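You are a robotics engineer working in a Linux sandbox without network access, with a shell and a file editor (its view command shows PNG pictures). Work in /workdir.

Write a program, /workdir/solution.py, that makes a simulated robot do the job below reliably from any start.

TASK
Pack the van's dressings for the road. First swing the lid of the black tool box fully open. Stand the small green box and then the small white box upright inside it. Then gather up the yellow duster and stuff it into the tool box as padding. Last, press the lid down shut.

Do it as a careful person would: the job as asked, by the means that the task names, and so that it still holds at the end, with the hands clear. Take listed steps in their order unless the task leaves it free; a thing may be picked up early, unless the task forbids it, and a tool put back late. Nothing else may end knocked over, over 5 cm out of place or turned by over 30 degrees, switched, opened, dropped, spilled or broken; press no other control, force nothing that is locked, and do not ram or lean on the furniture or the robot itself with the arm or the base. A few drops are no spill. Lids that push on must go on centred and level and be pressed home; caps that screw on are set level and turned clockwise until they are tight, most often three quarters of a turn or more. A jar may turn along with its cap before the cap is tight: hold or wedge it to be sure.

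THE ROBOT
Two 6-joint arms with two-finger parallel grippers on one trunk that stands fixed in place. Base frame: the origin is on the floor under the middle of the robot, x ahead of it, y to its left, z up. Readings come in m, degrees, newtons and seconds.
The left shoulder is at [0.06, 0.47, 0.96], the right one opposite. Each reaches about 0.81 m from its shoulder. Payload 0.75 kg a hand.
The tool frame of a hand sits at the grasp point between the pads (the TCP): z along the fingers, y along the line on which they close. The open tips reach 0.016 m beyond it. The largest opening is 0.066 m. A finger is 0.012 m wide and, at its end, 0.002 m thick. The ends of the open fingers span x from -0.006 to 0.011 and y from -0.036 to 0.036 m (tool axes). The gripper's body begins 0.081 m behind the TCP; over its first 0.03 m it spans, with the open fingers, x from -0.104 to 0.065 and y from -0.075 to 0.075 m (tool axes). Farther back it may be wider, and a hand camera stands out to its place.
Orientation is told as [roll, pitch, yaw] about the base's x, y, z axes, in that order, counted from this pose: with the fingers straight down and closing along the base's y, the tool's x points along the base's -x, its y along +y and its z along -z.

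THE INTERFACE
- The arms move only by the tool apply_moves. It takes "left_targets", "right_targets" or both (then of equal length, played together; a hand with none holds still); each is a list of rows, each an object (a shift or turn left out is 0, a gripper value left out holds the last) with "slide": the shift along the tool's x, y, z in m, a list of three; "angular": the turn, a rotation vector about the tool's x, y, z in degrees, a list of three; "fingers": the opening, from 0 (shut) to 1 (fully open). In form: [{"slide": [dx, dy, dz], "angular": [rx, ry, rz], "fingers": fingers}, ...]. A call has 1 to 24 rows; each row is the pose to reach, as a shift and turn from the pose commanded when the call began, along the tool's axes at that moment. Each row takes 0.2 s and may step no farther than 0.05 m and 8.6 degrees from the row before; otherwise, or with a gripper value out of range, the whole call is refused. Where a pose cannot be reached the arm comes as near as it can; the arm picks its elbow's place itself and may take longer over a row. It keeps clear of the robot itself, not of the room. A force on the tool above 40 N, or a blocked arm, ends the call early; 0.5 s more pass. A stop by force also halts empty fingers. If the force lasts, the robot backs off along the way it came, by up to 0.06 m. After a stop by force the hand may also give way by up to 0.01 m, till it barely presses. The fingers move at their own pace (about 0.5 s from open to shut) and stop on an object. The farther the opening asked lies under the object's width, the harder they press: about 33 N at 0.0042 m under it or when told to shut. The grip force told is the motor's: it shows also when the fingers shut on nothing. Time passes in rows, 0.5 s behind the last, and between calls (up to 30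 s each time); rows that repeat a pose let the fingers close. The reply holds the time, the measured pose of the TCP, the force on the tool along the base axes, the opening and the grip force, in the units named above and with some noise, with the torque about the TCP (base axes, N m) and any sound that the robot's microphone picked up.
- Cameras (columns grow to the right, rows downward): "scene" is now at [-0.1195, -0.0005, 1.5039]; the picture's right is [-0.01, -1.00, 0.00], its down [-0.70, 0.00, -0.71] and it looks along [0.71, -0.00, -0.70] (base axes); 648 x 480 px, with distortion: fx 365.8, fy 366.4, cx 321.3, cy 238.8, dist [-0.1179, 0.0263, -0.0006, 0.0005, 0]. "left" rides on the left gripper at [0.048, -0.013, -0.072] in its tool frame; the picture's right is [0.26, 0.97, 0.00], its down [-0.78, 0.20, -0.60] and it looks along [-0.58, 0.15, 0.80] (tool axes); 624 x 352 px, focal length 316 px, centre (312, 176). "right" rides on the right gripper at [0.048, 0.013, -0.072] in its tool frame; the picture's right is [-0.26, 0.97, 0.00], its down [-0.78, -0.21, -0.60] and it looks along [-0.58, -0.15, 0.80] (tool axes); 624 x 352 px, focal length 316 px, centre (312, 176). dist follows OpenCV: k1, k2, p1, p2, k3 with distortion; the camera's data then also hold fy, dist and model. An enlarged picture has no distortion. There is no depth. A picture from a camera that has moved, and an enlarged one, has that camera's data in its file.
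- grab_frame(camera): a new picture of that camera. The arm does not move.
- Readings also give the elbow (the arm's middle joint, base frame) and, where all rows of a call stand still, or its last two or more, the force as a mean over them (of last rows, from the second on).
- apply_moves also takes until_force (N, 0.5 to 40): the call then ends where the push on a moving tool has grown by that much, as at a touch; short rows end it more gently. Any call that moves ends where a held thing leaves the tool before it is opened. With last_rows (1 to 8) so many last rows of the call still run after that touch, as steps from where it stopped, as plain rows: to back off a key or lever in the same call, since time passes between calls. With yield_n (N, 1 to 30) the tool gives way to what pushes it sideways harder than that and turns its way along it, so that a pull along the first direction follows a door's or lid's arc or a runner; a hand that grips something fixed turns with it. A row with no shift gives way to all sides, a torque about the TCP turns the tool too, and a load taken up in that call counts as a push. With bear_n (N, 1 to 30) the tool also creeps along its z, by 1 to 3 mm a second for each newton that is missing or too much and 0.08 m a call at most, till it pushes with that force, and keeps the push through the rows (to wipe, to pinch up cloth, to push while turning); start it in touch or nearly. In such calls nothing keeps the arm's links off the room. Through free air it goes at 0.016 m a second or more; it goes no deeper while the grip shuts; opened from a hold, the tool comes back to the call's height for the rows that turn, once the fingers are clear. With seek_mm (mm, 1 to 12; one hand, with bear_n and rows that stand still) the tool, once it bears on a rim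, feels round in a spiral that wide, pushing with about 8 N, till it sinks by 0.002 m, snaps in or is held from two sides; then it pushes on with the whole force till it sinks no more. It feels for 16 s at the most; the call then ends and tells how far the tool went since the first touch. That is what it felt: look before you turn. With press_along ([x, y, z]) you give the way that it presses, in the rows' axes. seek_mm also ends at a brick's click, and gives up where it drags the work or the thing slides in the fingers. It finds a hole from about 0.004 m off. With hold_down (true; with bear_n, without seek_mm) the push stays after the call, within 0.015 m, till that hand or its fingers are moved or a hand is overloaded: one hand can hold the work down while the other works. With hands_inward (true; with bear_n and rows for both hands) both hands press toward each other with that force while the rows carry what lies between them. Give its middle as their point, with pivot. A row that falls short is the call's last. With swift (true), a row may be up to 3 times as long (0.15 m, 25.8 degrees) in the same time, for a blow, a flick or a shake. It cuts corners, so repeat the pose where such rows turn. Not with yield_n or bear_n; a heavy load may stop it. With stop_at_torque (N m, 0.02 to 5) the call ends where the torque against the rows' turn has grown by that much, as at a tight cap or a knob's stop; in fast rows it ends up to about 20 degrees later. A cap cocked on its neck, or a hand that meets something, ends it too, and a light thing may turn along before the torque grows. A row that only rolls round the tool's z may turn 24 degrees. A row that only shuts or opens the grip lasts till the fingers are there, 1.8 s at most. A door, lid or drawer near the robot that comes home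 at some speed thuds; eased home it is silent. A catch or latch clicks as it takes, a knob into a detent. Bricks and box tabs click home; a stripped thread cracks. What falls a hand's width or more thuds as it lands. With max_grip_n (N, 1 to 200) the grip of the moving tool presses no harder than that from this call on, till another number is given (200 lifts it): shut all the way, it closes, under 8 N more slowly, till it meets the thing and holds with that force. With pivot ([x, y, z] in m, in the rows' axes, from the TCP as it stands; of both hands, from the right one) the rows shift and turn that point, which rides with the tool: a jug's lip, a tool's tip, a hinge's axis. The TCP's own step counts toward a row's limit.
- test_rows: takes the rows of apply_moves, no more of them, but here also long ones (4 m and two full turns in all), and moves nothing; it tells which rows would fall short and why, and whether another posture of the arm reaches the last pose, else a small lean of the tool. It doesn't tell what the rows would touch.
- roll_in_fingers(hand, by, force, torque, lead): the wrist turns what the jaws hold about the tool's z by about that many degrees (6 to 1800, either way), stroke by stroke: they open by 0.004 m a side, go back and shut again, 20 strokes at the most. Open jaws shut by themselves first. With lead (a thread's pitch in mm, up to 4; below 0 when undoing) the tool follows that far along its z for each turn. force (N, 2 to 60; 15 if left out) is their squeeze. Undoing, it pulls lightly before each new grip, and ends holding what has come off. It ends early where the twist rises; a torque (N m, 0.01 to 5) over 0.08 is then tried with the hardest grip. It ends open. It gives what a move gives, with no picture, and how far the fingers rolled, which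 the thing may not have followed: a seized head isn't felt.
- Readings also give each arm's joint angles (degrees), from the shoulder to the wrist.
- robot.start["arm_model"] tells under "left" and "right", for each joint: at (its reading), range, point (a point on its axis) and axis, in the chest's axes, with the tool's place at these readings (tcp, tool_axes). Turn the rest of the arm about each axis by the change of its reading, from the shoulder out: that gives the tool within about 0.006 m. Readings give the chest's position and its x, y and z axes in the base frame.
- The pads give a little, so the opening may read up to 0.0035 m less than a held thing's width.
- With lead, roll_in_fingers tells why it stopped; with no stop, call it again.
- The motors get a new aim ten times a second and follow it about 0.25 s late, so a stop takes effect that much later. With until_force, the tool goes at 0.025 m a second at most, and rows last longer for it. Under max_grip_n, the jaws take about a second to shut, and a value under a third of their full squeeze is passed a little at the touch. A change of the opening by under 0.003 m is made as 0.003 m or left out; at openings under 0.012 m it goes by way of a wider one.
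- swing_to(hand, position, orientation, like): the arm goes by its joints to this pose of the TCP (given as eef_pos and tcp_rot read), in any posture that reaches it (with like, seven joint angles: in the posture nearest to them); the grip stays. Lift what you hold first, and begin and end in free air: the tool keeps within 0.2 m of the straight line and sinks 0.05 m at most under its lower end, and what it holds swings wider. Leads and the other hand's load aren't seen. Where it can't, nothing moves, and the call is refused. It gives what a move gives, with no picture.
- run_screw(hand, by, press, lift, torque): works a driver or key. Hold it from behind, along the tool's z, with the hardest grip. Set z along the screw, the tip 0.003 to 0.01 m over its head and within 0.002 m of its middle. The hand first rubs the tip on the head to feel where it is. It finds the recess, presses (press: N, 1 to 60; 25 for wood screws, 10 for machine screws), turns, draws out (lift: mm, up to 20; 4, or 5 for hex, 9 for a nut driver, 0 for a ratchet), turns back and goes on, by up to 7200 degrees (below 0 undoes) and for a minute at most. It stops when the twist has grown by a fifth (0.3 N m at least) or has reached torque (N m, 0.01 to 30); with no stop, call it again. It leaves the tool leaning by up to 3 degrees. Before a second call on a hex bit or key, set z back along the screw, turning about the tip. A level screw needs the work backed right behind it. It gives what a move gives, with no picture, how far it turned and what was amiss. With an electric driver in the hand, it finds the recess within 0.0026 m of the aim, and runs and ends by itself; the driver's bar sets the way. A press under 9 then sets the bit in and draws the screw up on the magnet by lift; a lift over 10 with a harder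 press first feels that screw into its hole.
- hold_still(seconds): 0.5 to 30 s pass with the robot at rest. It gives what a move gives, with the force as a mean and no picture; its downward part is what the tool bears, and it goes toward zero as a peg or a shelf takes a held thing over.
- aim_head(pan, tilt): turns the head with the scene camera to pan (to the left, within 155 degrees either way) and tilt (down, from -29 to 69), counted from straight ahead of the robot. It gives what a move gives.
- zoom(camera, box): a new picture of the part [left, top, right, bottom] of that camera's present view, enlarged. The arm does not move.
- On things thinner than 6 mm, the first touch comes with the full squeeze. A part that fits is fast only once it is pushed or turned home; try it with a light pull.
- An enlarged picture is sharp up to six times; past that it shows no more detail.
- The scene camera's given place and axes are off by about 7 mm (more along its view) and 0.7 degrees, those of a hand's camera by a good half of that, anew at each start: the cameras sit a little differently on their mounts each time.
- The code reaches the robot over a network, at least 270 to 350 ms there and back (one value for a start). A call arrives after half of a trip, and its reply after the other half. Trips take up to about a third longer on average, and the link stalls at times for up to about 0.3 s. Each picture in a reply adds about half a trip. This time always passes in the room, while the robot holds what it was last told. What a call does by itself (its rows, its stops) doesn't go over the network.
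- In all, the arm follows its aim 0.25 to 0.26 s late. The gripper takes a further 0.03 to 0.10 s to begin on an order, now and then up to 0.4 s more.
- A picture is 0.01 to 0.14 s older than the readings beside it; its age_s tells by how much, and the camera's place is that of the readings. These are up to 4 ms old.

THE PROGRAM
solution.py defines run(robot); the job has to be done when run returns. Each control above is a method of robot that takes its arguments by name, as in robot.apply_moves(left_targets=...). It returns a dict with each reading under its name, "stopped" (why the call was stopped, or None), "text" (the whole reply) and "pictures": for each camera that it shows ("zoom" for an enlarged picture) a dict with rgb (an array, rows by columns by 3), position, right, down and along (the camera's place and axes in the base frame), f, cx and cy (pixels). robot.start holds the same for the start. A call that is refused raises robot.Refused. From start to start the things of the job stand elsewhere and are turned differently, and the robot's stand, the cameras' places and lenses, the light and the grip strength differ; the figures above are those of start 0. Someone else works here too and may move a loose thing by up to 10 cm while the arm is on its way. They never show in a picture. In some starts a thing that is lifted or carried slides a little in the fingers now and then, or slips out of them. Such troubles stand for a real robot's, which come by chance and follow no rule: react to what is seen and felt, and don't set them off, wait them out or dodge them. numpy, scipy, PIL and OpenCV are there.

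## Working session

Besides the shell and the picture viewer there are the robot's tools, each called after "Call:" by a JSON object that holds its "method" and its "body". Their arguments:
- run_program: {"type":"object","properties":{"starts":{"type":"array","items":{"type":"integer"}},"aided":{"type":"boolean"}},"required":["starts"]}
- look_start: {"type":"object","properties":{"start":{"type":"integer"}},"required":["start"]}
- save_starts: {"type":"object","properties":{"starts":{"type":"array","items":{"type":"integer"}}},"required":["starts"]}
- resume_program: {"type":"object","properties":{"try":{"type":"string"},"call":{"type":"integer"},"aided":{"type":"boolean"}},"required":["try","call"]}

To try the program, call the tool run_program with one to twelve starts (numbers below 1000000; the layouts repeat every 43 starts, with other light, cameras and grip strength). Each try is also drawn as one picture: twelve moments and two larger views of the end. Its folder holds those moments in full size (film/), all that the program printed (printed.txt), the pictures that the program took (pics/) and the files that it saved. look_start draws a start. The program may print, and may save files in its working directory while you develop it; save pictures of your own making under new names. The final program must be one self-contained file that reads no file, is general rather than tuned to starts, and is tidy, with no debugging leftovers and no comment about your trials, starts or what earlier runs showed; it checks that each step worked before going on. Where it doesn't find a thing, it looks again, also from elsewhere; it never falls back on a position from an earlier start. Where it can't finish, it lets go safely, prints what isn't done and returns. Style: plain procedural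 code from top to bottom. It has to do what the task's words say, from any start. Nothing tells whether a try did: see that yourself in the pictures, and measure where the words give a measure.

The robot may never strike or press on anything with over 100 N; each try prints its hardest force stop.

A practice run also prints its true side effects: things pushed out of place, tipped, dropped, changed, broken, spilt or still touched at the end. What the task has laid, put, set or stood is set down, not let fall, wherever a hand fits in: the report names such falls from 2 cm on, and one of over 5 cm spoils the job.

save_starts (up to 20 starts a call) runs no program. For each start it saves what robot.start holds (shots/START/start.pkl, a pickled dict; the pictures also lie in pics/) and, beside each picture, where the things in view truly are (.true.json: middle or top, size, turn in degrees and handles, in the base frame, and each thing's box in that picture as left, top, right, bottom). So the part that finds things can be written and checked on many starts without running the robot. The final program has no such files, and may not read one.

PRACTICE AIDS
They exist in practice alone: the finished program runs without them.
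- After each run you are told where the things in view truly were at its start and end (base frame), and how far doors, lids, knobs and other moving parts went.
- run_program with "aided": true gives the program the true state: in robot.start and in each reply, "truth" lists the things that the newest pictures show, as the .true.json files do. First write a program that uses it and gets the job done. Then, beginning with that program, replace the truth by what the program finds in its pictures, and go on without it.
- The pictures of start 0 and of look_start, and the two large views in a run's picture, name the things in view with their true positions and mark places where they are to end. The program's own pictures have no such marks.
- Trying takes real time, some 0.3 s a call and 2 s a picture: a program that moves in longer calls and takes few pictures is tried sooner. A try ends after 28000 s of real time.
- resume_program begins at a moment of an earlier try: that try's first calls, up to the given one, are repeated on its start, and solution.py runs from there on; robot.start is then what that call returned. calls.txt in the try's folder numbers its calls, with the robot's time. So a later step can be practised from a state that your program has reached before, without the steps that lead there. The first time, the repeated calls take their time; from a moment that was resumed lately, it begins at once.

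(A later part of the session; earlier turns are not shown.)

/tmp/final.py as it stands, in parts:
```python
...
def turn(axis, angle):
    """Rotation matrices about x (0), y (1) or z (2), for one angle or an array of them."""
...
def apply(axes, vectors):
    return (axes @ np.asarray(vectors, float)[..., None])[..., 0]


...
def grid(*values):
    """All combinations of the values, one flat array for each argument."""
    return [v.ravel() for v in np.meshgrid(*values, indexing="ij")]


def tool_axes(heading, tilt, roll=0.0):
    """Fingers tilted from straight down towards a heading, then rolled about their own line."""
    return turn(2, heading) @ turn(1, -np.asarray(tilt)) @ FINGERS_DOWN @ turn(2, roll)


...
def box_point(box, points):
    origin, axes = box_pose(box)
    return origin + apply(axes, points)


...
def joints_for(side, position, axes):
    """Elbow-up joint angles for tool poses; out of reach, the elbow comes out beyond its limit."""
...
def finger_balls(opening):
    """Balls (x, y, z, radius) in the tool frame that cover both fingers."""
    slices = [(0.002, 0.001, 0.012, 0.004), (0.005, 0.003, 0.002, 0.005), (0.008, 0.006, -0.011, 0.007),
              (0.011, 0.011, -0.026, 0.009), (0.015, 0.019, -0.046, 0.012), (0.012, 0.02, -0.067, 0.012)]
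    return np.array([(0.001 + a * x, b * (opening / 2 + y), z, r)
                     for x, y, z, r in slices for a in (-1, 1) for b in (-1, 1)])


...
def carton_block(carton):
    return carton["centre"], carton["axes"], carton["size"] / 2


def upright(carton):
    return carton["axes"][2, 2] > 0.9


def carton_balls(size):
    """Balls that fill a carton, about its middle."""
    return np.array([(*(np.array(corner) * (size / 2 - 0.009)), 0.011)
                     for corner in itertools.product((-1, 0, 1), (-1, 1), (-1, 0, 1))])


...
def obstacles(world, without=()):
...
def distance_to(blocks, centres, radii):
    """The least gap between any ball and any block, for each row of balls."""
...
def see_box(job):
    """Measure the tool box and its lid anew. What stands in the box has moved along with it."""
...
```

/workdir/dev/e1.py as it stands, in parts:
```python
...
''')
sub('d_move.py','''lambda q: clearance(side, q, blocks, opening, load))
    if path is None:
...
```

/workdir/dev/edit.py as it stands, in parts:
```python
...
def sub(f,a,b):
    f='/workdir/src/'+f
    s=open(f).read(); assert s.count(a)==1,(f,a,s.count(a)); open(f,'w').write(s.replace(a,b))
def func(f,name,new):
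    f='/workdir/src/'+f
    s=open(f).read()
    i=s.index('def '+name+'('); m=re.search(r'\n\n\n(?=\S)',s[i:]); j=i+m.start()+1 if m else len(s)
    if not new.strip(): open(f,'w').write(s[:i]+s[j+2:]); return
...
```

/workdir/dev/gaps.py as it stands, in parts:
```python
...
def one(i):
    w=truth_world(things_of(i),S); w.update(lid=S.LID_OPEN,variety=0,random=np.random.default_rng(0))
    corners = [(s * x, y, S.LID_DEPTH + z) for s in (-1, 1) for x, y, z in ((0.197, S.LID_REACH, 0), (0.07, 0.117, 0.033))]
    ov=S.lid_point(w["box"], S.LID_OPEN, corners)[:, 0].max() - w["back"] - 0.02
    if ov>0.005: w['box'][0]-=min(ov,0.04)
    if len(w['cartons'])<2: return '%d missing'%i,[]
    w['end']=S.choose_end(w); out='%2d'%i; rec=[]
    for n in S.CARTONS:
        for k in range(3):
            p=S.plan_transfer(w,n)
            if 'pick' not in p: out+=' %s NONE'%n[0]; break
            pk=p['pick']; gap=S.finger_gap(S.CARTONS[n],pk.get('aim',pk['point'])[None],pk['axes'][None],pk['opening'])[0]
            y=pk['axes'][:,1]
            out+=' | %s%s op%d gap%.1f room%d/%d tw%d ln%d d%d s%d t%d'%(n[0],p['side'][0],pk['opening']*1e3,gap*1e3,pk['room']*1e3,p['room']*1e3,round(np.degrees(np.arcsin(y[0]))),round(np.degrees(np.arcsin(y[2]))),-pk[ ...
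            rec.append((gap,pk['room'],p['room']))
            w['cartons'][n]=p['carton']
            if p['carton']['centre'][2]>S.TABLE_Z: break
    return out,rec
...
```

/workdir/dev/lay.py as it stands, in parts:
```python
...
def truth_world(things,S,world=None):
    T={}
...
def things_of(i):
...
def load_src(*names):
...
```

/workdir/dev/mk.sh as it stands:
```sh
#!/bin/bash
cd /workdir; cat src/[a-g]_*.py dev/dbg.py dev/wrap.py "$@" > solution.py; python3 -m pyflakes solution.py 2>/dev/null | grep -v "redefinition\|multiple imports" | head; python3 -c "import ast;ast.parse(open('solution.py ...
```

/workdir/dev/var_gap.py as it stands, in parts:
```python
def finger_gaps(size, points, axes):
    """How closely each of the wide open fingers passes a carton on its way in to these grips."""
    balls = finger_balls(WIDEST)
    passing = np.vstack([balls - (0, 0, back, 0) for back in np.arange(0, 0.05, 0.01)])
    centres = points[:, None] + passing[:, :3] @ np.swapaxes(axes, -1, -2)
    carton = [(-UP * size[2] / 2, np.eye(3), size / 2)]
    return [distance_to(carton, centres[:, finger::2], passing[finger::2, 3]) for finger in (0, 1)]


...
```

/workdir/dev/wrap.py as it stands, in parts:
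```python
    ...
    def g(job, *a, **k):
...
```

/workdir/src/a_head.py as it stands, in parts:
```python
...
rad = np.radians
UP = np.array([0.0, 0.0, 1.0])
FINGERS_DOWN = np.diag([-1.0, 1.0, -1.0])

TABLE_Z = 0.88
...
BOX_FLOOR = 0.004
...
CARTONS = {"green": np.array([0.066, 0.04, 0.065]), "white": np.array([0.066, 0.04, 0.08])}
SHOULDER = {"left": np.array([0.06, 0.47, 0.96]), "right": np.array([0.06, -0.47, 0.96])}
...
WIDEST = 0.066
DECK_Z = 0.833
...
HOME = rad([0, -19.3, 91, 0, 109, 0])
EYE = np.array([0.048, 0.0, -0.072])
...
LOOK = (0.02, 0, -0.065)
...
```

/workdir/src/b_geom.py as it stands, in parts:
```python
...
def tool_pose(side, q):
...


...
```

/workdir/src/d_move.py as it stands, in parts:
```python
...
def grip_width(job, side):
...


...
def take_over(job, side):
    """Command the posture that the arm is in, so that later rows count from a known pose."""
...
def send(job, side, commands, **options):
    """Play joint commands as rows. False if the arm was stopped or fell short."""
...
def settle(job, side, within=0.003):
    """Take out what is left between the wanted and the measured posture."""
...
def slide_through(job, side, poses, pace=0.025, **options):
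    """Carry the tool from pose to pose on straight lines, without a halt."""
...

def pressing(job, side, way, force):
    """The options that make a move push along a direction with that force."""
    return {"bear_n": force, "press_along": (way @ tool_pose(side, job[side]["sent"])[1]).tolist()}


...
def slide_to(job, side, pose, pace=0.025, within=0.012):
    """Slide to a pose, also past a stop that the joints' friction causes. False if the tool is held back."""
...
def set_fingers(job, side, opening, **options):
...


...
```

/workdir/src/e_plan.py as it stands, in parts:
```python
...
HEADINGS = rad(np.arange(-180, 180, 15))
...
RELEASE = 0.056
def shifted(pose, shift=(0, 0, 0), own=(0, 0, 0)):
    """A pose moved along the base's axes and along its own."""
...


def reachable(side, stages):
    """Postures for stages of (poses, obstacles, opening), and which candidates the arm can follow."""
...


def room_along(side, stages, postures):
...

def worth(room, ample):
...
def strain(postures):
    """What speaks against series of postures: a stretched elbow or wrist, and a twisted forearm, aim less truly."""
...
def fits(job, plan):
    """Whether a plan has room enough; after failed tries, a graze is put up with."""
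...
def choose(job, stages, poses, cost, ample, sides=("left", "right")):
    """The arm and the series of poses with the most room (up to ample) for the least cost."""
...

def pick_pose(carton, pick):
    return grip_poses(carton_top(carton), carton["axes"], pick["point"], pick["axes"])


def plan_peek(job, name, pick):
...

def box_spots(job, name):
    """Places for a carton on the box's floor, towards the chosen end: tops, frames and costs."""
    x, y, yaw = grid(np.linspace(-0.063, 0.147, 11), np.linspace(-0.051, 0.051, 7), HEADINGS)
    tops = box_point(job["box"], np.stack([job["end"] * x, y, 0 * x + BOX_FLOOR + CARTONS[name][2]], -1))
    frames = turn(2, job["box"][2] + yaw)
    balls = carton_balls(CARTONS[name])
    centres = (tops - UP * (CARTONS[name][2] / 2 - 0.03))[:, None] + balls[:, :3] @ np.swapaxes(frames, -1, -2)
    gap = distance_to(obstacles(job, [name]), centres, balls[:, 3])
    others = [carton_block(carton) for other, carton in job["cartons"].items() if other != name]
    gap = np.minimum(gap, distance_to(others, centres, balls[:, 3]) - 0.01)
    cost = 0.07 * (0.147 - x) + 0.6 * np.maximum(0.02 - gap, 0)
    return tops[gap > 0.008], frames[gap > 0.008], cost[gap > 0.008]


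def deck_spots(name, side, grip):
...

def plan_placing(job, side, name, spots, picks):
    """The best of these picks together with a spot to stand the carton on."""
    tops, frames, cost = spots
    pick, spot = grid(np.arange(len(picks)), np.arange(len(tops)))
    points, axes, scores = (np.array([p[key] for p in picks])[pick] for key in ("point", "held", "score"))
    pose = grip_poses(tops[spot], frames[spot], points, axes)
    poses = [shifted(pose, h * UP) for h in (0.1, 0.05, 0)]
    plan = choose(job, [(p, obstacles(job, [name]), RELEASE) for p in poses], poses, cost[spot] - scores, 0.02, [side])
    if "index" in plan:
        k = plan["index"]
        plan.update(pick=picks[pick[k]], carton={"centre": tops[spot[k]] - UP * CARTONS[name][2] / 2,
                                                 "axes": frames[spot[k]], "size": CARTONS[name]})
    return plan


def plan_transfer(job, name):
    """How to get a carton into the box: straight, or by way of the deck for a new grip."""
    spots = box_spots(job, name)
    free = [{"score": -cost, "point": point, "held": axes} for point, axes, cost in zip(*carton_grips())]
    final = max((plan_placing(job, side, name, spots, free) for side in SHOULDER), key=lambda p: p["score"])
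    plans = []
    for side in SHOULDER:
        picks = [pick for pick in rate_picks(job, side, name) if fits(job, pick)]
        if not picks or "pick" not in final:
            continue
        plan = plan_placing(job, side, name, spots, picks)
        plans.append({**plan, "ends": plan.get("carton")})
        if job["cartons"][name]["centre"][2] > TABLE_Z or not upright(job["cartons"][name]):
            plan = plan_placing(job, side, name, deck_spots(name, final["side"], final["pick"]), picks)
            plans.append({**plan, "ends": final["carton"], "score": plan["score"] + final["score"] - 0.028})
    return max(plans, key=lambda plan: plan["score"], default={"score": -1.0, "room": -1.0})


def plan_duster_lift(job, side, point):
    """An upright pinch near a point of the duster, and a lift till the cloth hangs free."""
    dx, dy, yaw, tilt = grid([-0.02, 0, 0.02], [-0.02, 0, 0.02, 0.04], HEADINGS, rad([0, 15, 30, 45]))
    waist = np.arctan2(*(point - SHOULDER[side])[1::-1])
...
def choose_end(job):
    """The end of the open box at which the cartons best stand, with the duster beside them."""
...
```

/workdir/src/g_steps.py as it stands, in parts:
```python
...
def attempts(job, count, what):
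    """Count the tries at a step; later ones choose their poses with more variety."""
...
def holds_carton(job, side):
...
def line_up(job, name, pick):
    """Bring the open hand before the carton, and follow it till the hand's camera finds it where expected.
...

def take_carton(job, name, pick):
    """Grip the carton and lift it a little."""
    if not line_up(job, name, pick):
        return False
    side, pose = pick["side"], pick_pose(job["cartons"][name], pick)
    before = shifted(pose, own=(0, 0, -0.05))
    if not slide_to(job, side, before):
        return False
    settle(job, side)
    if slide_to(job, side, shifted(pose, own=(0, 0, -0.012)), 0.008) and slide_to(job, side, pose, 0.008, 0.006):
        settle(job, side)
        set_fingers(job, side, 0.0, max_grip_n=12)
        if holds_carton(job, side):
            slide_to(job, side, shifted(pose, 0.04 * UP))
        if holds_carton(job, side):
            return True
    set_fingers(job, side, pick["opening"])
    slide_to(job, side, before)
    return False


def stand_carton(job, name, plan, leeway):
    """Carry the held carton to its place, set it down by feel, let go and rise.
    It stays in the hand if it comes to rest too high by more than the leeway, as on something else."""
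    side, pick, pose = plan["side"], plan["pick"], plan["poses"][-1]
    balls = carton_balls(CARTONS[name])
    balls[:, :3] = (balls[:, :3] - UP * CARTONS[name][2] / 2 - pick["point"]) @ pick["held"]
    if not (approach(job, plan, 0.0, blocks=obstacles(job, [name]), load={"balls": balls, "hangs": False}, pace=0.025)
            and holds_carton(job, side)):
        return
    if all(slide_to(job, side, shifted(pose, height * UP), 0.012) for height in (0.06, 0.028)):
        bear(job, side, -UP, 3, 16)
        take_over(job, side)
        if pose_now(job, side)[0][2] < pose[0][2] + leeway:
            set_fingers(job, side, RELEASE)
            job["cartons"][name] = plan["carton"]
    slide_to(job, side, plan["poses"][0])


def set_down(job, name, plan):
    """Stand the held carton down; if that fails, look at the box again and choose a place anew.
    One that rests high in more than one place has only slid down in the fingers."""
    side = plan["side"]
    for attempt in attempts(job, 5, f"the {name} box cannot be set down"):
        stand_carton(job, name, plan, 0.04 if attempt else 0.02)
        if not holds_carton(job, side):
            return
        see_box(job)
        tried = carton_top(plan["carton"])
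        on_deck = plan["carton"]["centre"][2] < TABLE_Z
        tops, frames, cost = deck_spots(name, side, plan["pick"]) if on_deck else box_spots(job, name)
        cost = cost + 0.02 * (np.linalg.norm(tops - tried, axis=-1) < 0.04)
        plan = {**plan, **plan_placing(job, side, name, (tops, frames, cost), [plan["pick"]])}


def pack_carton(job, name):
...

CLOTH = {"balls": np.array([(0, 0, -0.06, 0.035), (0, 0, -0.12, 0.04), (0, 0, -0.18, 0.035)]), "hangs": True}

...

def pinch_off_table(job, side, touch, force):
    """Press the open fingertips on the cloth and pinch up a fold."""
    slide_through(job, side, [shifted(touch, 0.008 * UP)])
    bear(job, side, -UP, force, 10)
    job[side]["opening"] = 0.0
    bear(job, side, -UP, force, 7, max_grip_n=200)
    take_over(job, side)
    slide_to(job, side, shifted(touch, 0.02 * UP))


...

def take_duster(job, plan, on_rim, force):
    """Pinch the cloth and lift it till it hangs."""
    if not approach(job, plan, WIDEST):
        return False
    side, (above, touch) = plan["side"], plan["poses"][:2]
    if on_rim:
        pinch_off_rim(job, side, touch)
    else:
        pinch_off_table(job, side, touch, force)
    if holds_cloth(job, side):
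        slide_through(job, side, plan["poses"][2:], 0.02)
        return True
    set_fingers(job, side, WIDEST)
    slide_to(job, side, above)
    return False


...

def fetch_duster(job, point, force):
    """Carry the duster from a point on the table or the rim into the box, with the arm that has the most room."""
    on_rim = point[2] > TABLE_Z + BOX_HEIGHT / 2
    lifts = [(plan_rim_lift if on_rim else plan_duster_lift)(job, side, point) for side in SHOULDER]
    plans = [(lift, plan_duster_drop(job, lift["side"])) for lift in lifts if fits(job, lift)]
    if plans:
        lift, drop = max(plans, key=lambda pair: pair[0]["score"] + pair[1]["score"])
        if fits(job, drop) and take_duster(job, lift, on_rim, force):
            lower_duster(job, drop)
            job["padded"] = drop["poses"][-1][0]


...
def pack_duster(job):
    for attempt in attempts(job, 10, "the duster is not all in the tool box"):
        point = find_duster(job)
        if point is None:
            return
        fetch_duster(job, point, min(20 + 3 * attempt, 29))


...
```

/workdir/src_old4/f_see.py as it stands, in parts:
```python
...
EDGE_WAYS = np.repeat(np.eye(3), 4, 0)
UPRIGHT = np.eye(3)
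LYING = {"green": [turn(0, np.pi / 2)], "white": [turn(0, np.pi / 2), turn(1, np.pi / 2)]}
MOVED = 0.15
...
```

```bash
cd /workdir; cp -r src src_old7; grep -n "carton_top\|carton_grips\|grip_poses\|tops\|\"point\"" src/*.py | cut -c1-170; cat dev/exp5.py; for s in 174 175; do echo == $s; awk '{printf "%s%s ", ($4=="apply_moves"?"":"\n"$1" "$4"@"), $2}' runs/032_start$s/calls.txt | tr '\n' '|' ; echo; done
```

```text
src/e_plan.py:158:def carton_grips():
src/e_plan.py:165:def grip_poses(tops, frames, points, axes):
src/e_plan.py:166:    return tops + apply(frames, points), frames @ axes
src/e_plan.py:169:def carton_top(carton):
src/e_plan.py:184:    points, axes, grip_cost = carton_grips()
src/e_plan.py:187:    pose = grip_poses(carton_top(carton), carton["axes"], points[grip], slanted)
src/e_plan.py:196:    eye_height = shifted(pose, own=EYE + LOOK)[0][:, 2] - carton_top(carton)[2]
src/e_plan.py:201:             "point": points[grip[k // 2]], "axes": slanted[k // 2], "held": axes[grip[k // 2]]} for k in best]
src/e_plan.py:205:    return grip_poses(carton_top(carton), carton["axes"], pick["point"], pick["axes"])
src/e_plan.py:222:    """Places for a carton on the box's floor, towards the chosen end: tops, frames and costs."""
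src/e_plan.py:224:    tops = box_point(job["box"], np.stack([job["end"] * x, y, 0 * x + BOX_FLOOR + CARTONS[name][2]], -1))
src/e_plan.py:227:    centres = (tops - UP * (CARTONS[name][2] / 2 - 0.03))[:, None] + balls[:, :3] @ np.swapaxes(frames, -1, -2)
src/e_plan.py:232:    return tops[gap > 0.008], frames[gap > 0.008], cost[gap > 0.008]
src/e_plan.py:238:    tops, frames = np.stack([0.07 + 0 * y, y, 0 * y + DECK_Z + CARTONS[name][2]], -1), turn(2, yaw)
src/e_plan.py:239:    pose = grip_poses(tops, frames, grip["point"], grip["held"])
src/e_plan.py:243:    return tops, frames, cost - cost.min()
src/e_plan.py:248:    tops, frames, cost = spots
src/e_plan.py:249:    pick, spot = grid(np.arange(len(picks)), np.arange(len(tops)))
src/e_plan.py:250:    points, axes, scores = (np.array([p[key] for p in picks])[pick] for key in ("point", "held", "score"))
src/e_plan.py:251:    pose = grip_poses(tops[spot], frames[spot], points, axes)
src/e_plan.py:256:        plan.update(pick=picks[pick[k]], carton={"centre": tops[spot[k]] - UP * CARTONS[name][2] / 2,
src/e_plan.py:264:    free = [{"score": -cost, "point": point, "held": axes} for point, axes, cost in zip(*carton_grips())]
src/g_steps.py:159:    balls[:, :3] = (balls[:, :3] - UP * CARTONS[name][2] / 2 - pick["point"]) @ pick["held"]
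src/g_steps.py:181:        tried = carton_top(plan["carton"])
src/g_steps.py:183:        tops, frames, cost = deck_spots(name, side, plan["pick"]) if on_deck else box_spots(job, name)
src/g_steps.py:184:        cost = cost + 0.02 * (np.linalg.norm(tops - tried, axis=-1) < 0.04)
src/g_steps.py:185:        plan = {**plan, **plan_placing(job, side, name, (tops, frames, cost), [plan["pick"]])}


def lay_down(job, name, where):
    c = job['cartons'][name]; size = CARTONS[name]
    yaw, way = grid(HEADINGS, [-1, 1])
    if where == 'table': xy, z = c['centre'][:2], TABLE_Z
    elif where == 'deck': xy, z = np.array([0.08, -0.1]), DECK_Z
    else: xy, z = box_point(job['box'], [0.03 * job['end'] * (1 if name == 'green' else -1), 0, 0])[:2], TABLE_Z + BOX_FLOOR
    frames = turn(2, yaw) @ turn(1, way * np.pi / 2); centre = np.array([*xy, z + size[0] / 2])
    tops = centre + frames[:, :, 2] * size[2] / 2
    for _ in range(3):
        plans = []
        for side in SHOULDER:
            picks = [p for p in rate_picks(job, side, name) if p['room'] > 0.008]
            if picks: plans.append(plan_placing(job, side, name, (tops, frames, 0.01 * job['random'].random(len(tops))), picks))
        plan = max(plans, key=lambda p: p['score'], default={'room': -1})
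        note('LAY', name, where, plan['room'])
        if plan['room'] < 0.005: return False
        if take_carton(job, name, plan['pick']):
            plan['carton'] = {'centre': np.array([*xy, z + size[2] / 2]), 'axes': np.eye(3), 'size': size}
            stand_carton(job, name, plan, 0.03); find_carton(job, name); return True
        find_carton(job, name)
_pack = pack_carton
def pack_carton(job, name):
    k = int(job['box'][0] * 1e6) % 3 + (name == 'white')
    for i in range(3):
        if lay_down(job, name, ('table', 'box', 'deck')[(k + i) % 3]): break
    _pack(job, name)
def pack_duster(job): pass
def shut_lid(job): pass
== 174
|1 swing_to@0.9 |2 swing_to@1.9 |3 aim_head@3.6 |4 grab_frame@3.9 |5 aim_head@6.1 |6 grab_frame@6.4 |7 zoom@7.9 |8 zoom@8.9 |9 zoom@10.7 14.2 17.8 22.2 24.8 30.6 |15 zoom@30.9 |16 zoom@31.9 |17 zoom@32.9 |18 zoom@34.7 |19 zoom@35.7 45.5 48.4 |22 grab_frame@48.7 51.7 54.7 56.2 57.5 59.4 |28 swing_to@60.5 61.7 64.9 |31 zoom@65.2 |32 zoom@66.4 71.1 76.9 80.8 82.1 |37 grab_frame@82.4 85.5 86.8 89.7 91.3 92.6 95.0 96.7 102.5 106.0 107.9 109.5 113.6 |50 swing_to@114.6 116.1 118.1 124.0 126.4 |55 zoom@126.7 |56 zoom@127.7 131.9 137.7 140.9 142.2 143.4 144.6 |63 grab_frame@145.0 147.9 150.6 152.0 154.4 156.1 162.1 166.3 167.5 168.7 170.0 172.3 174.1 178.2 |77 swing_to@179.2 180.7 182.9 187.0 |81 zoom@187.3 |82 zoom@188.3 191.2 195.3 196.6 |86 grab_frame@197.0 202.9 204.6 208.5 |90 grab_frame@208.9 211.8 214.1 215.5 218.0 219.4 225.5 231.2 233.8 235.1 237.0 238.6 242.7 |103 swing_to@243.8 245.3 247.3 253.1 255.2 |108 zoom@255.5 |109 zoom@256.4 264.3 268.2 |112 grab_frame@268.6 272.2 274.6 276.3 278.8 280.3 286.1 291.7 292.8 294.0 295.2 297.6 299.4 303.6 |126 swing_to@304.6 306.0 308.2 312.3 |130 zoom@312.7 |131 zoom@313.6 316.0 321.1 |134 grab_frame@321.4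 327.6 |136 zoom@328.0 |137 grab_frame@328.9 332.2 333.9 336.8 340.2 |142 swing_to@341.3 342.9 347.3 353.0 354.3 |147 hold_still@356.1 361.2 363.0 366.6 371.1 |152 zoom@371.4 |153 grab_frame@372.4 |154 zoom@372.9 375.0 380.2 |157 grab_frame@380.6 384.9 |159 grab_frame@385.3 388.9 |161 zoom@389.3 393.7 399.5 400.8 402.0 407.4 410.9 |168 zoom@411.3 413.6 417.2 419.7 424.2 |173 swing_to@425.3 |174 swing_to@426.4 428.9 432.5 
== 175
|1 swing_to@0.9 |2 swing_to@2.1 |3 aim_head@3.8 |4 grab_frame@4.2 |5 aim_head@6.4 |6 grab_frame@6.8 |7 zoom@8.2 |8 zoom@9.2 |9 zoom@11.0 14.9 20.7 23.1 27.0 29.3 35.1 37.1 |17 zoom@37.4 |18 zoom@38.5 |19 zoom@39.6 |20 zoom@41.6 |21 zoom@42.7 53.3 58.5 |24 grab_frame@58.9 63.1 66.1 68.0 69.3 71.4 73.1 79.1 84.9 90.0 92.1 94.0 98.1 |37 swing_to@99.2 100.7 102.8 108.7 109.8 |42 zoom@110.1 |43 zoom@111.2 114.1 118.2 |46 grab_frame@118.7 126.2 127.5 |49 grab_frame@127.8 131.0 133.4 134.9 137.3 138.7 145.2 150.8 152.5 154.6 156.4 160.5 |61 swing_to@161.6 163.1 165.2 171.2 174.8 |66 zoom@175.2 |67 zoom@176.1 184.2 187.3 188.8 |71 grab_frame@189.2 192.5 195.4 197.1 198.4 200.7 202.3 208.7 212.9 215.9 218.1 222.1 |83 swing_to@223.2 224.8 227.8 232.7 |87 zoom@233.2 |88 zoom@234.2 236.9 242.7 |91 grab_frame@243.1 250.0 |93 zoom@250.4 |94 grab_frame@251.5 254.8 256.5 259.4 261.9 |99 swing_to@263.1 264.7 266.4 268.0 270.5 |104 zoom@270.9 |105 grab_frame@271.8 275.2 276.5 278.2 281.1 284.5 |111 swing_to@285.6 287.1 288.8 290.4 293.0 |116 zoom@293.4 |117 grab_frame@294.4 297.7 299.0 300.6 303.5 306.2 |123 swing_to@307.4 308.9 310.6 312.1 314.7 |128 zoom@315.1 |129 grab_frame@316.1 319.4 320.6 322.3 325.2 327.7 |135 swing_to@328.8 |136 swing_to@329.9 331.4 336.0 342.0 344.1 |141 hold_still@346.0 350.5 352.0 355.3 359.5 |146 zoom@359.8 |147 grab_frame@360.8 |148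 zoom@361.4 363.2 367.5 |151 grab_frame@367.9 372.6 374.0 379.6 380.9 382.2 383.5 |158 grab_frame@383.9 389.5 |160 zoom@389.9 394.5 400.1 401.5 407.3 412.8 |166 zoom@413.4 419.9 421.2 422.7 424.1 426.4 430.9 |173 swing_to@432.0 434.6 440.4 442.5 
```

```bash
cd /workdir/dev; cat > pinch.py <<'E'
import pickle,glob,sys,re,numpy as np
from lay import *
S=load_src('a','b'); rows=[]
for r in sorted(sum([glob.glob('/workdir/runs/'+p+'_*') for p in sys.argv[1:]],[])):
    if '029_start170' in r or '029_start137' in r: continue
    try: L=pickle.load(open(r+'/log.pkl','rb'))
    except Exception: continue
    for i,d in enumerate(L):
        if d['args'].get('max_grip_n')==200 and 'bear_n' in d['args']:
            s=d['side']; 
            def pose(d): return S.tool_pose(s,np.radians(np.delete(d[s+'_joint angles'],2))*([1]*6 if s=='right' else [-1,1,1,-1,1,-1]))
            p,a=pose(L[i-1]); p0,a0=pose(L[i-2])
            ok=next(n for e in L[i:] for n in e['note'] if n.startswith('take_duster')).endswith('True')
            m=np.array(L[i-1][s+'_moment'])@a; m0=np.array(L[i-2][s+'_moment'])@a
            rows.append((abs(m[0]),'%s %s F%d ok%d mx %.2f (%.2f) my %.2f lean %.1f (%.1f) yaw %d xy %s z%.1f g%.1f'%(r[-12:],s[0],d['args']['bear_n'],ok,m[0],m0[0],m[1],np.degrees(a[2,1]),np.degrees(a0[2,1]),np.degrees(np.arctan2(a[0,1],a[1,1])),(p[:2]*100).round(),p[2]*1e3,L[i+1][s+'_grip_width']*1e3),ok))
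rows.sort()
print(len(rows),sum(r[2] for r in rows))
for lo,hi in((0,.2),(.2,.4),(.4,.5),(.5,.6),(.6,.7),(.7,.8),(.8,2)):
    k=[r[2] for r in rows if lo<=r[0]<hi]; print(lo,len(k),sum(k))
for r in rows:
    if not r[2] or r[0]>0.7: print(r[1])
E
python3 pinch.py 02[2-9] 03[0-3]
```

```text
72 62
0 4 4
0.2 8 8
0.4 1 1
0.5 13 11
0.6 25 19
0.7 19 17
0.8 2 2
023_start132 l F20 ok0 mx 0.56 (-0.07) my 0.41 lean -0.2 (0.1) yaw 18 xy [42. 35.] z899.0 g0.0
024_start161 l F20 ok0 mx -0.56 (0.05) my 0.14 lean 0.3 (0.0) yaw 8 xy [47. 40.] z898.2 g0.0
033_start175 l F20 ok0 mx 0.61 (0.08) my 0.24 lean -0.2 (-0.2) yaw 18 xy [42. 35.] z898.8 g0.0
023_start132 l F23 ok0 mx 0.63 (-0.03) my 0.56 lean 0.0 (0.1) yaw 14 xy [44. 37.] z898.9 g0.0
033_start177 l F20 ok0 mx 0.64 (-0.07) my 0.58 lean -0.6 (-0.3) yaw 8 xy [39. 42.] z897.6 g1.5
027_start167 l F20 ok0 mx 0.65 (0.02) my 0.30 lean 0.0 (0.1) yaw 1 xy [47. 46.] z897.4 g0.0
033_start175 l F26 ok0 mx 0.68 (0.04) my 0.62 lean -0.0 (0.1) yaw 10 xy [45. 40.] z898.5 g0.0
027_start168 l F20 ok0 mx 0.70 (-0.03) my 0.07 lean -0.2 (-0.0) yaw 8 xy [45. 41.] z897.9 g0.0
028_start131 l F20 ok1 mx 0.70 (0.03) my 0.41 lean -0.1 (0.1) yaw 8 xy [44. 42.] z897.8 g2.5
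027_start166 l F20 ok1 mx -0.70 (0.05) my 0.35 lean 0.4 (0.2) yaw 8 xy [47. 41.] z896.8 g5.6
033_start177 l F23 ok1 mx 0.71 (0.03) my 0.49 lean -0.2 (0.0) yaw 4 xy [41. 44.] z897.4 g1.5
028_start171 l F20 ok1 mx 0.72 (0.04) my 0.28 lean -0.3 (0.0) yaw 3 xy [43. 45.] z897.3 g3.5
024_start157 l F20 ok1 mx -0.72 (0.04) my 0.07 lean 0.2 (0.0) yaw 0 xy [42. 47.] z897.1 g7.3
027_start165 l F20 ok1 mx -0.73 (0.01) my 0.16 lean 0.3 (0.2) yaw 12 xy [38. 40.] z896.7 g1.8
031_start140 l F20 ok1 mx -0.73 (0.09) my -0.09 lean 0.2 (0.0) yaw 6 xy [35. 43.] z896.4 g2.9
031_start135 l F20 ok1 mx 0.73 (-0.01) my 0.14 lean -0.2 (0.1) yaw 3 xy [43. 45.] z896.7 g3.8
033_start175 l F29 ok1 mx 0.73 (0.06) my 0.64 lean -0.1 (0.0) yaw 9 xy [46. 40.] z898.2 g2.0
027_start167 l F23 ok1 mx 0.74 (-0.01) my 0.70 lean -0.1 (0.1) yaw -1 xy [48. 48.] z896.8 g3.2
023_start141 l F20 ok1 mx -0.74 (0.07) my 0.28 lean 0.4 (0.2) yaw 8 xy [47. 41.] z896.6 g4.0
028_start135 l F20 ok1 mx 0.75 (0.00) my 0.02 lean -0.1 (0.2) yaw 3 xy [43. 45.] z897.1 g6.3
029_start131 l F23 ok1 mx 0.75 (-0.06) my 0.38 lean -0.2 (0.1) yaw 12 xy [49. 38.] z898.7 g4.1
023_start144 l F20 ok1 mx -0.76 (-0.08) my 0.37 lean 0.4 (0.3) yaw 17 xy [42. 36.] z896.2 g2.6
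023_start138 l F20 ok1 mx -0.76 (-0.04) my 0.51 lean 0.3 (0.1) yaw 7 xy [41. 42.] z896.9 g2.0
027_start168 l F23 ok0 mx 0.76 (0.08) my 0.34 lean 0.0 (0.2) yaw 5 xy [45. 43.] z897.6 g0.0
024_start149 l F20 ok1 mx 0.77 (0.01) my 0.10 lean -0.4 (-0.2) yaw 0 xy [41. 47.] z897.0 g2.6
033_start175 l F23 ok0 mx 0.77 (0.10) my 0.51 lean 0.3 (-0.2) yaw 29 xy [43. 38.] z898.6 g0.0
024_start154 l F20 ok1 mx -0.77 (0.06) my 0.17 lean 0.3 (0.0) yaw 10 xy [44. 40.] z897.0 g2.9
027_start168 l F26 ok1 mx 0.82 (0.01) my 0.71 lean -0.1 (0.1) yaw 2 xy [47. 45.] z898.0 g6.5
023_start132 l F26 ok1 mx 0.90 (0.19) my 0.43 lean 0.7 (-0.2) yaw 41 xy [44. 40.] z898.6 g2.4
```

```bash
cd /workdir/dev; cat > e_tmp.py <<'E'
from edit import *
func('e_plan.py','carton_grips','''
def carton_grips(size, lie):
    """Ways to hold a carton from above, as poses from its middle, and what each costs.
    Its lie is the turn by which it is tipped from upright."""
    tilt, roll, along, depth = grid(rad(np.arange(-60, 61, 15)), [0, np.pi], [-0.017, 0, 0.017], [0.005, 0.016])
    points = np.stack([along, 0 * along, np.abs(lie[2]) @ size / 2 - depth], -1)
    cost = 0.15 * np.abs(along) + 0.4 * (0.016 - depth) + 0.003 * tilt ** 2
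    return points @ lie, lie.T @ tool_axes(0 * tilt, tilt, roll), cost
''')
func('e_plan.py','grip_poses','''
def grip_poses(centres, frames, points, axes):
    return centres + apply(frames, points), frames @ axes
''')
func('e_plan.py','carton_top','')
func('e_plan.py','finger_gap','''
def finger_gaps(size, points, axes):
    """How closely each of the wide open fingers passes a carton on its way in to these grips."""
    balls = finger_balls(WIDEST)
    passing = np.vstack([balls - (0, 0, back, 0) for back in np.arange(0, 0.05, 0.01)])
    centres = points[:, None] + passing[:, :3] @ np.swapaxes(axes, -1, -2)
    return [distance_to([(np.zeros(3), UPRIGHT, size / 2)], centres[:, k::2], passing[k::2, 3]) for k in (0, 1)]
''')
func('e_plan.py','rate_picks','''
def rate_picks(job, side, name, lie):
    """For each grip with which the carton can be picked up: the best score, and how to go about it.
    In a tight place the hand comes in at a slant, and the carton squares up as the fingers close."""
    carton = job["cartons"][name]
    points, axes, grip_cost = carton_grips(carton["size"], lie)
    grip, lean, twist = grid(np.arange(len(points)), rad([0, -8, 8, -16, 16]), rad([0, -10, 10, -20, 20]))
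    slanted = turn(2, twist) @ turn(0, lean) @ axes[grip]
    first, second = finger_gaps(carton["size"], points[grip], slanted)
    aims = points[grip] + slanted[..., 1] * (first - second)[:, None] / 2
    pose = grip_poses(carton["centre"], carton["axes"], aims, slanted)
    openings = np.array([WIDEST, RELEASE])
    rooms, costs = np.full((2, len(grip), 2), -1.0)
    for k, opening in enumerate(openings):
        stages = [(p, obstacles(job, [name]), opening)
                  for p in (shifted(pose, own=LOOK), pose, shifted(pose, 0.04 * UP))]
        postures, usable = reachable(side, stages)
        rooms[usable, k] = room_along(side, stages, postures[:, usable])
        costs[:, k] = 700 * (0.01 - (first + second + opening - WIDEST) / 2) ** 2 + 0.5 * strain(postures)
    eye_height = shifted(pose, own=EYE + LOOK)[0][:, 2] - carton["centre"][2]
    cost = grip_cost[grip] + 0.01 * np.abs(lean) + 0.006 * np.abs(twist) + 0.15 * np.maximum(0.085 - eye_height, 0)
    score = (worth(rooms, 0.02) - cost[:, None] - costs).reshape(len(points), -1)
    best = np.argmax(score, 1) + np.arange(len(points)) * score.shape[1]
    picks = [{"side": side, "score": score.flat[k], "room": rooms.flat[k], "opening": openings[k % 2], "lie": lie,
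              "aim": (aims[k // 2], slanted[k // 2]), "point": points[grip[k // 2]], "held": axes[grip[k // 2]]}
             for k in best]
    return [pick for pick in picks if fits(job, pick)]
''')
func('e_plan.py','pick_pose','''
def pick_pose(carton, pick):
    return grip_poses(carton["centre"], carton["axes"], *pick["aim"])
''')
func('e_plan.py','box_spots','''
def box_spots(job, name):
    """Places for a carton on the box's floor, towards the chosen end: centres, frames and costs."""
    x, y, yaw = grid(np.linspace(-0.063, 0.147, 11), np.linspace(-0.051, 0.051, 7), HEADINGS)
    centres = box_point(job["box"], np.stack([job["end"] * x, y, 0 * x + BOX_FLOOR + CARTONS[name][2] / 2], -1))
    frames = turn(2, job["box"][2] + yaw)
    balls = carton_balls(CARTONS[name])
    raised = (centres + 0.03 * UP)[:, None] + balls[:, :3] @ np.swapaxes(frames, -1, -2)
    gap = distance_to(obstacles(job, [name]), raised, balls[:, 3])
    others = [carton_block(carton) for other, carton in job["cartons"].items() if other != name]
    gap = np.minimum(gap, distance_to(others, raised, balls[:, 3]) - 0.01)
    cost = 0.07 * (0.147 - x) + 0.6 * np.maximum(0.02 - gap, 0)
    return centres[gap > 0.008], frames[gap > 0.008], cost[gap > 0.008]
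''')
func('e_plan.py','deck_spots','''
def deck_spots(name, side, grip, lie):
    """Places on the robot's own deck from which this arm can take a carton with this grip."""
    y, yaw = grid([-0.1, 0.0, 0.1], HEADINGS)
    centres = np.stack([0.07 + 0 * y, y, 0 * y + DECK_Z + np.abs(lie[2]) @ CARTONS[name] / 2], -1)
    frames = turn(2, yaw) @ lie
    pose = grip_poses(centres, frames, grip["point"], grip["held"])
    stages = [(shifted(pose, own=LOOK), [], WIDEST), (pose, [], WIDEST), (shifted(pose, 0.04 * UP), [], WIDEST)]
    postures, usable = reachable(side, stages)
    cost = 0.03 * ~usable + 0.002 * np.abs(postures[1] - HOME)[:, 3:].sum(-1)
    return centres, frames, cost - cost.min()
''')
func('e_plan.py','plan_placing','''
def plan_placing(job, side, name, spots, picks):
    """The best of these picks together with a spot to set the carton on."""
    centres, frames, cost = spots
    pick, spot = grid(np.arange(len(picks)), np.arange(len(centres)))
    points, axes, scores = (np.array([p[key] for p in picks])[pick] for key in ("point", "held", "score"))
    pose = grip_poses(centres[spot], frames[spot], points, axes)
    poses = [shifted(pose, h * UP) for h in (0.1, 0.05, 0)]
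    plan = choose(job, [(p, obstacles(job, [name]), RELEASE) for p in poses], poses, cost[spot] - scores, 0.02, [side])
    if "index" in plan:
        k = spot[plan["index"]]
        plan.update(pick=picks[pick[plan["index"]]],
                    carton={"centre": centres[k], "axes": frames[k], "size": CARTONS[name]})
    return plan


def plan_stopover(job, name, picks, final, cost):
    """A move to the deck, from where the final placing can follow with a new grip."""
    spots = deck_spots(name, final["side"], final["pick"], picks[0]["lie"])
    plan = plan_placing(job, picks[0]["side"], name, spots, picks)
    return {**plan, "ends": final["carton"], "score": plan["score"] + final["score"] - cost}
''')
func('e_plan.py','plan_transfer','''
def plan_transfer(job, name):
    """How to get a carton into the box: straight, or by way of the deck.
    One that has tipped over and cannot be righted where it is goes to the deck as it lies."""
    carton, spots = job["cartons"][name], box_spots(job, name)
    free = [{"score": -cost, "point": point, "held": axes}
            for point, axes, cost in zip(*carton_grips(carton["size"], UPRIGHT))]
    final = max((plan_placing(job, side, name, spots, free) for side in SHOULDER), key=lambda plan: plan["score"])
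    if "pick" not in final:
        return final
    plans, lie = [], turn(1, -np.arcsin(np.round(carton["axes"][2, 0])))
    for side in SHOULDER:
        if picks := rate_picks(job, side, name, UPRIGHT):
            plan = plan_placing(job, side, name, spots, picks)
            plans.append({**plan, "ends": plan.get("carton")})
            if carton["centre"][2] > TABLE_Z or not upright(carton):
                plans.append(plan_stopover(job, name, picks, final, 0.028))
        if not upright(carton) and (picks := rate_picks(job, side, name, lie)):
            plans.append(plan_stopover(job, name, picks, final, 0.07))
    return max(plans, key=lambda plan: plan["score"], default={"score": -1.0, "room": -1.0})
''')
sub('a_head.py','FINGERS_DOWN =','UPRIGHT = np.eye(3)\nFINGERS_DOWN =')
sub('g_steps.py','(balls[:, :3] - UP * CARTONS[name][2] / 2 - pick["point"])','(balls[:, :3] - pick["point"])')
func('g_steps.py','set_down','''
def set_down(job, name, plan):
    """Stand the held carton down; if that fails, look at the box again and choose a place anew.
    One that rests high in more than one place has only slid down in the fingers."""
    side, pick = plan["side"], plan["pick"]
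    for attempt in attempts(job, 5, f"the {name} box cannot be set down"):
        stand_carton(job, name, plan, 0.04 if attempt else 0.02)
        if not holds_carton(job, side):
            return
        see_box(job)
        tried = plan["carton"]["centre"]
        centres, frames, cost = (deck_spots(name, side, pick, pick["lie"]) if tried[2] < TABLE_Z
                                 else box_spots(job, name))
        cost = cost + 0.02 * (np.linalg.norm(centres - tried, axis=-1) < 0.04)
        plan = {**plan, **plan_placing(job, side, name, (centres, frames, cost), [pick])}
''')
func('g_steps.py','take_carton','''
def take_carton(job, name, pick):
    """Grip the carton and lift it a little. Back off if the hand is held up or a finger is pushed in on the way."""
    if not line_up(job, name, pick):
        return False
    side, pose = pick["side"], pick_pose(job["cartons"][name], pick)
    before = shifted(pose, own=(0, 0, -0.05))
    if not slide_to(job, side, before):
        return False
    settle(job, side)
    if all(slide_to(job, side, shifted(pose, own=(0, 0, -short)), 0.008, within)
           and grip_width(job, side) > pick["opening"] - 0.0015 for short, within in ((0.012, 0.012), (0, 0.006))):
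        settle(job, side)
        set_fingers(job, side, 0.0, max_grip_n=12)
        if holds_carton(job, side):
            slide_to(job, side, shifted(pose, 0.04 * UP))
        if holds_carton(job, side):
            return True
    set_fingers(job, side, pick["opening"])
    slide_to(job, side, before)
    return False
''')
func('g_steps.py','pinch_off_table','''
def pinch_off_table(job, side, touch):
    """Press the open fingertips on the cloth, rock the hand till both bear on it, and pinch up a fold."""
    slide_through(job, side, [shifted(touch, 0.008 * UP)])
    bear(job, side, CLOTH_PRESS, 10)
    for step in rad([2, 1.5, 1]):
        position, axes = tool_pose(side, job[side]["sent"])
        moment = axes[:, 0] @ job["reply"][side + "_moment"]
        if abs(moment) > 0.3 * WIDEST * CLOTH_PRESS:
            rocked = joints_for(side, position, axes @ turn(0, np.sign(moment) * step))
            send(job, side, [rocked] * 4, **pressing(job, side, CLOTH_PRESS))
    job[side]["opening"] = 0.0
    bear(job, side, CLOTH_PRESS, 7, max_grip_n=200)
    take_over(job, side)
    slide_to(job, side, shifted(touch, 0.02 * UP))
''')
sub('g_steps.py','CLOTH = {','CLOTH_PRESS = 18\nCLOTH = {')
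sub('g_steps.py','def take_duster(job, plan, on_rim, force)','def take_duster(job, plan, on_rim)')
sub('g_steps.py','pinch_off_table(job, side, touch, force)','pinch_off_table(job, side, touch)')
sub('g_steps.py','def fetch_duster(job, point, force)','def fetch_duster(job, point)')
sub('g_steps.py','take_duster(job, lift, on_rim, force)','take_duster(job, lift, on_rim)')
sub('g_steps.py','fetch_duster(job, point, min(20 + 3 * attempt, 29))','fetch_duster(job, point)')
sub('g_steps.py','for attempt in attempts(job, 10, "the duster','for _ in attempts(job, 10, "the duster')
func('d_move.py','pressing','''
def pressing(job, side, force):
    """The options that make a move push down with that force."""
    return {"bear_n": force, "press_along": (-UP @ tool_pose(side, job[side]["sent"])[1]).tolist()}
''')
func('d_move.py','bear','''
def bear(job, side, force, rows, **options):
    """Creep down till the tool pushes with that force."""
    return send(job, side, [job[side]["sent"]] * rows, **pressing(job, side, force), **options)
''')
E
python3 e_tmp.py; rm e_tmp.py; sed -i 's/bear(job, side, -UP, /bear(job, side, /' ../src/g_steps.py; grep -n "bear(\|pressing(" ../src/*.py; cat ../src/[a-g]_*.py > /tmp/final.py; python3 lint.py /tmp/final.py
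python3 - <<'E'
import re
s=open('gaps.py').read()
s=re.sub(r"gap=S.finger_gap\(.*\n","gap=min(g[0] for g in S.finger_gaps(S.CARTONS[n],pk['aim'][0][None],pk['aim'][1][None]))-(.066-pk['opening'])/2\n",s)
s=s.replace("y=pk['axes'][:,1]","y=pk['aim'][1][:,1]").replace("pk.get('aim',pk['point'])","pk['aim'][0]")
open('gaps.py','w').write(s)
E
export OMP_NUM_THREADS=1 OPENBLAS_NUM_THREADS=1; python3 gaps.py
python3 - <<'E'
import pickle,numpy as np
R=pickle.load(open('/tmp/picks.pkl','rb')); print(np.sort([round(c['op']*1e3,1) for c in R])[:20])
E
```

```text
../src/d_move.py:118:def pressing(job, side, force):
../src/d_move.py:123:def bear(job, side, force, rows, **options):
../src/d_move.py:125:    return send(job, side, [job[side]["sent"]] * rows, **pressing(job, side, force), **options)
../src/g_steps.py:165:        bear(job, side, 3, 16)
../src/g_steps.py:212:    bear(job, side, CLOTH_PRESS, 10)
../src/g_steps.py:218:            send(job, side, [rocked] * 4, **pressing(job, side, CLOTH_PRESS))
../src/g_steps.py:220:    bear(job, side, CLOTH_PRESS, 7, max_grip_n=200)
../src/g_steps.py:360:    bear(job, side, force, 18)
../src/g_steps.py:390:            bear(job, side, 3, 24)
unused globals set()
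long [] lines 1707
 1 | gr op66 gap7.3 room13/22 tw0 ln16 d-27 s1 t14 | gl op66 gap10.0 room22/20 tw0 ln0 d-16 s0 t14 | wr op66 gap10.0 room33/22 tw0 ln0 d-24 s0 t0 | wl op66 gap10.0 room22/21 tw0 ln0 d-24 s0 t29
 2 | gr op66 gap6.6 room11/31 tw10 ln16 d-27 s2 t45 | gl op66 gap10.0 room29/20 tw0 ln0 d-16 s0 t14 | wr op66 gap10.0 room60/19 tw0 ln0 d-35 s0 t45
 3 | gr op66 gap7.3 room20/20 tw0 ln16 d-27 s1 t14 | wr op66 gap10.0 room47/30 tw0 ln0 d-24 s0 t0 | wr op66 gap7.1 room23/14 tw-10 ln-8 d-35 s0 t45
 6 | gr op66 gap7.8 room10/9 tw10 ln0 d-27 s0 t59 | gl op66 gap10.0 room33/20 tw0 ln0 d-16 s0 t14 | wr op66 gap10.0 room41/22 tw0 ln0 d-24 s0 t0 | wl op66 gap10.0 room22/25 tw0 ln0 d-24 s0 t14
11 | gr op66 gap7.3 room10/20 tw0 ln16 d-27 s2 t14 | wr op66 gap10.0 room40/21 tw0 ln0 d-24 s0 t29
23 | gr op66 gap7.3 room15/22 tw0 ln-16 d-27 s1 t14 | gl op66 gap10.0 room22/20 tw0 ln0 d-16 s0 t14 | wr op66 gap10.0 room47/22 tw0 ln0 d-24 s0 t0 | wl op66 gap10.0 room22/25 tw0 ln0 d-24 s0 t14
24 | gr op66 gap8.5 room14/21 tw-10 ln-8 d-27 s0 t29 | wr op66 gap10.0 room22/11 tw0 ln0 d-35 s0 t14
25 | gr op66 gap10.0 room32/31 tw0 ln0 d-16 s0 t0 | gl op66 gap8.3 room11/22 tw0 ln-8 d-16 s0 t0 | wr op66 gap8.3 room29/22 tw0 ln8 d-24 s0 t0 | wl op66 gap10.0 room16/25 tw0 ln0 d-24 s0 t14
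28 | gr op66 gap6.8 room11/20 tw10 ln-16 d-27 s1 t14 | wr op66 gap10.0 room47/22 tw0 ln0 d-24 s0 t0 | wl op66 gap10.0 room22/28 tw0 ln0 d-24 s0 t14
31 | gr op66 gap8.3 room9/16 tw-10 ln-8 d-27 s0 t14 | gl op66 gap10.0 room19/22 tw0 ln0 d-16 s0 t29 | wr op66 gap10.0 room48/22 tw0 ln0 d-24 s0 t14 | wl op66 gap10.0 room15/20 tw0 ln0 d-24 s0 t29
133 [[ 6.6  7.6  8.3 10.  10. ]
 [ 9.3 14.2 17.3 23.  23.4]
 [ 9.6 15.5 17.9 20.4 22. ]]
[55.4 55.9 55.9 56.  56.8 57.  58.  58.6 65.4 65.5 65.5 65.5 65.5 65.5
 65.5 65.5 65.6 65.6 65.6 65.6]
```

```bash
cd /workdir/dev; cat > opt.py <<'E'
import sys,numpy as np
from lay import *
S=load_src('a','b','c','d','e')
for i in map(int,sys.argv[1:]):
    w=truth_world(things_of(i),S); w.update(lid=S.LID_OPEN,variety=0,random=np.random.default_rng(0)); w['end']=S.choose_end(w); n='green'
    P=sorted(S.rate_picks(w,'right',n,S.UPRIGHT),key=lambda p:-p['score']); print(i)
    for pk in P[:7]:
        gap=min(g[0] for g in S.finger_gaps(S.CARTONS[n],pk['aim'][0][None],pk['aim'][1][None]))-(.066-pk['opening'])/2; y=pk['aim'][1][:,1]
        d=S.plan_placing(w,'right',n,S.deck_spots(n,'left',pk,S.UPRIGHT),[pk])
        print('  sc%.1f op%d gap%.1f room%d tw%d ln%d'%(pk['score']*1e3,pk['opening']*1e3,gap*1e3,pk['room']*1e3,round(np.degrees(np.arcsin(y[0]))),round(np.degrees(np.arcsin(y[2])))),pk['point'],'t%d'%np.degrees(np.arccos(-pk['held'][2,2])),np.degrees(S.joints_for('right',*S.pick_pose(w['cartons'][n],pk))).round(),'deck room%d sc%.1f'%(d['room']*1e3,d['score']*1e3))
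E
python3 opt.py 6 31 2
```

```text
6
  sc-15.8 op66 gap7.8 room10 tw10 ln0 [-0.017   0.      0.0275] t59 [ 39.  -1. 139. 125.  26.  40.] deck room11 sc-46.4
  sc-16.2 op66 gap7.9 room15 tw-10 ln-8 [-0.017   0.      0.0165] t59 [  42.    0.  141.  143.   25. -163.] deck room20 sc-37.1
  sc-20.3 op66 gap7.9 room14 tw-10 ln-8 [-0.017   0.      0.0275] t59 [  42.   -2.  140.  139.   22. -159.] deck room19 sc-41.4
  sc-42.2 op66 gap8.3 room0 tw0 ln-8 [0.     0.     0.0165] t59 [ 43.   2. 137. 146.  23.  34.] deck room0 sc-103.7
  sc-44.5 op66 gap8.4 room0 tw0 ln-8 [-0.017   0.      0.0165] t59 [ 42.  -0. 141. 146.  24.  33.] deck room0 sc-105.0
  sc-45.7 op66 gap7.3 room0 tw10 ln0 [0.     0.     0.0275] t59 [ 40.   1. 136. 125.  25.  40.] deck room11 sc-74.1
  sc-49.3 op66 gap7.1 room2 tw-10 ln-8 [0.     0.     0.0165] t59 [  43.    3.  137.  144.   24. -163.] deck room23 sc-70.9
31
  sc2.1 op66 gap8.9 room12 tw0 ln-8 [-0.017   0.      0.0275] t29 [ 16.  23.  88.  -3. 101.  10.] deck room6 sc-7.6
  sc-3.3 op66 gap6.3 room12 tw10 ln-8 [-0.017   0.      0.0165] t29 [18. 23. 90. -7. 98.  3.] deck room6 sc-13.5
  sc-6.2 op66 gap8.3 room10 tw10 ln8 [-0.017   0.      0.0275] t14 [  16.   13.   98.   -3.   86. -160.] deck room6 sc-13.3
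  sc-7.8 op66 gap8.3 room9 tw-10 ln-8 [-0.017   0.      0.0275] t14 [16. 13. 98. -3. 86. 20.] deck room12 sc0.5
  sc-12.1 op66 gap8.1 room8 tw10 ln8 [-0.017   0.      0.0275] t0 [  19.    4.  109.   -8.   70. -156.] deck room32 sc5.2
  sc-12.4 op66 gap8.3 room6 tw0 ln-8 [-0.017   0.      0.0165] t14 [ 17.  14. 100.  -5.  83.  12.] deck room12 sc-4.4
  sc-13.6 op66 gap6.7 room9 tw10 ln-16 [-0.017   0.      0.0275] t14 [ 24.  -5. 123. -22.  51.  17.] deck room23 sc3.6
2
  sc-6.0 op66 gap7.3 room11 tw10 ln16 [-0.017   0.      0.0165] t59 [ 72.  11. 126. -72.  66. -66.] deck room0 sc-62.7
  sc-9.7 op66 gap6.6 room11 tw10 ln16 [0.017  0.     0.0275] t45 [21. 24. 93. 40. 91. 29.] deck room40 sc6.1
  sc-15.4 op66 gap7.1 room9 tw10 ln8 [0.017  0.     0.0275] t59 [ 21.  34.  83.  43. 106.  36.] deck room11 sc-40.3
  sc-20.3 op66 gap6.5 room8 tw-10 ln-16 [0.017  0.     0.0275] t29 [  25.   16.  100.   33.   77. -147.] deck room41 sc-4.3
  sc-21.0 op66 gap6.5 room7 tw10 ln16 [0.017  0.     0.0275] t29 [ 25.  16. 100.  33.  77.  33.] deck room45 sc-4.5
  sc-22.0 op66 gap4.4 room10 tw10 ln16 [0.017  0.     0.0165] t45 [22. 25. 93. 40. 90. 28.] deck room35 sc-6.5
  sc-23.5 op66 gap4.4 room12 tw-20 ln-8 [0.017  0.     0.0275] t45 [  22.   22.   94.   40.   88. -138.] deck room23 sc-34.4
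```

```bash
cd /workdir; dev/mk.sh
```

```text
(no output)
```

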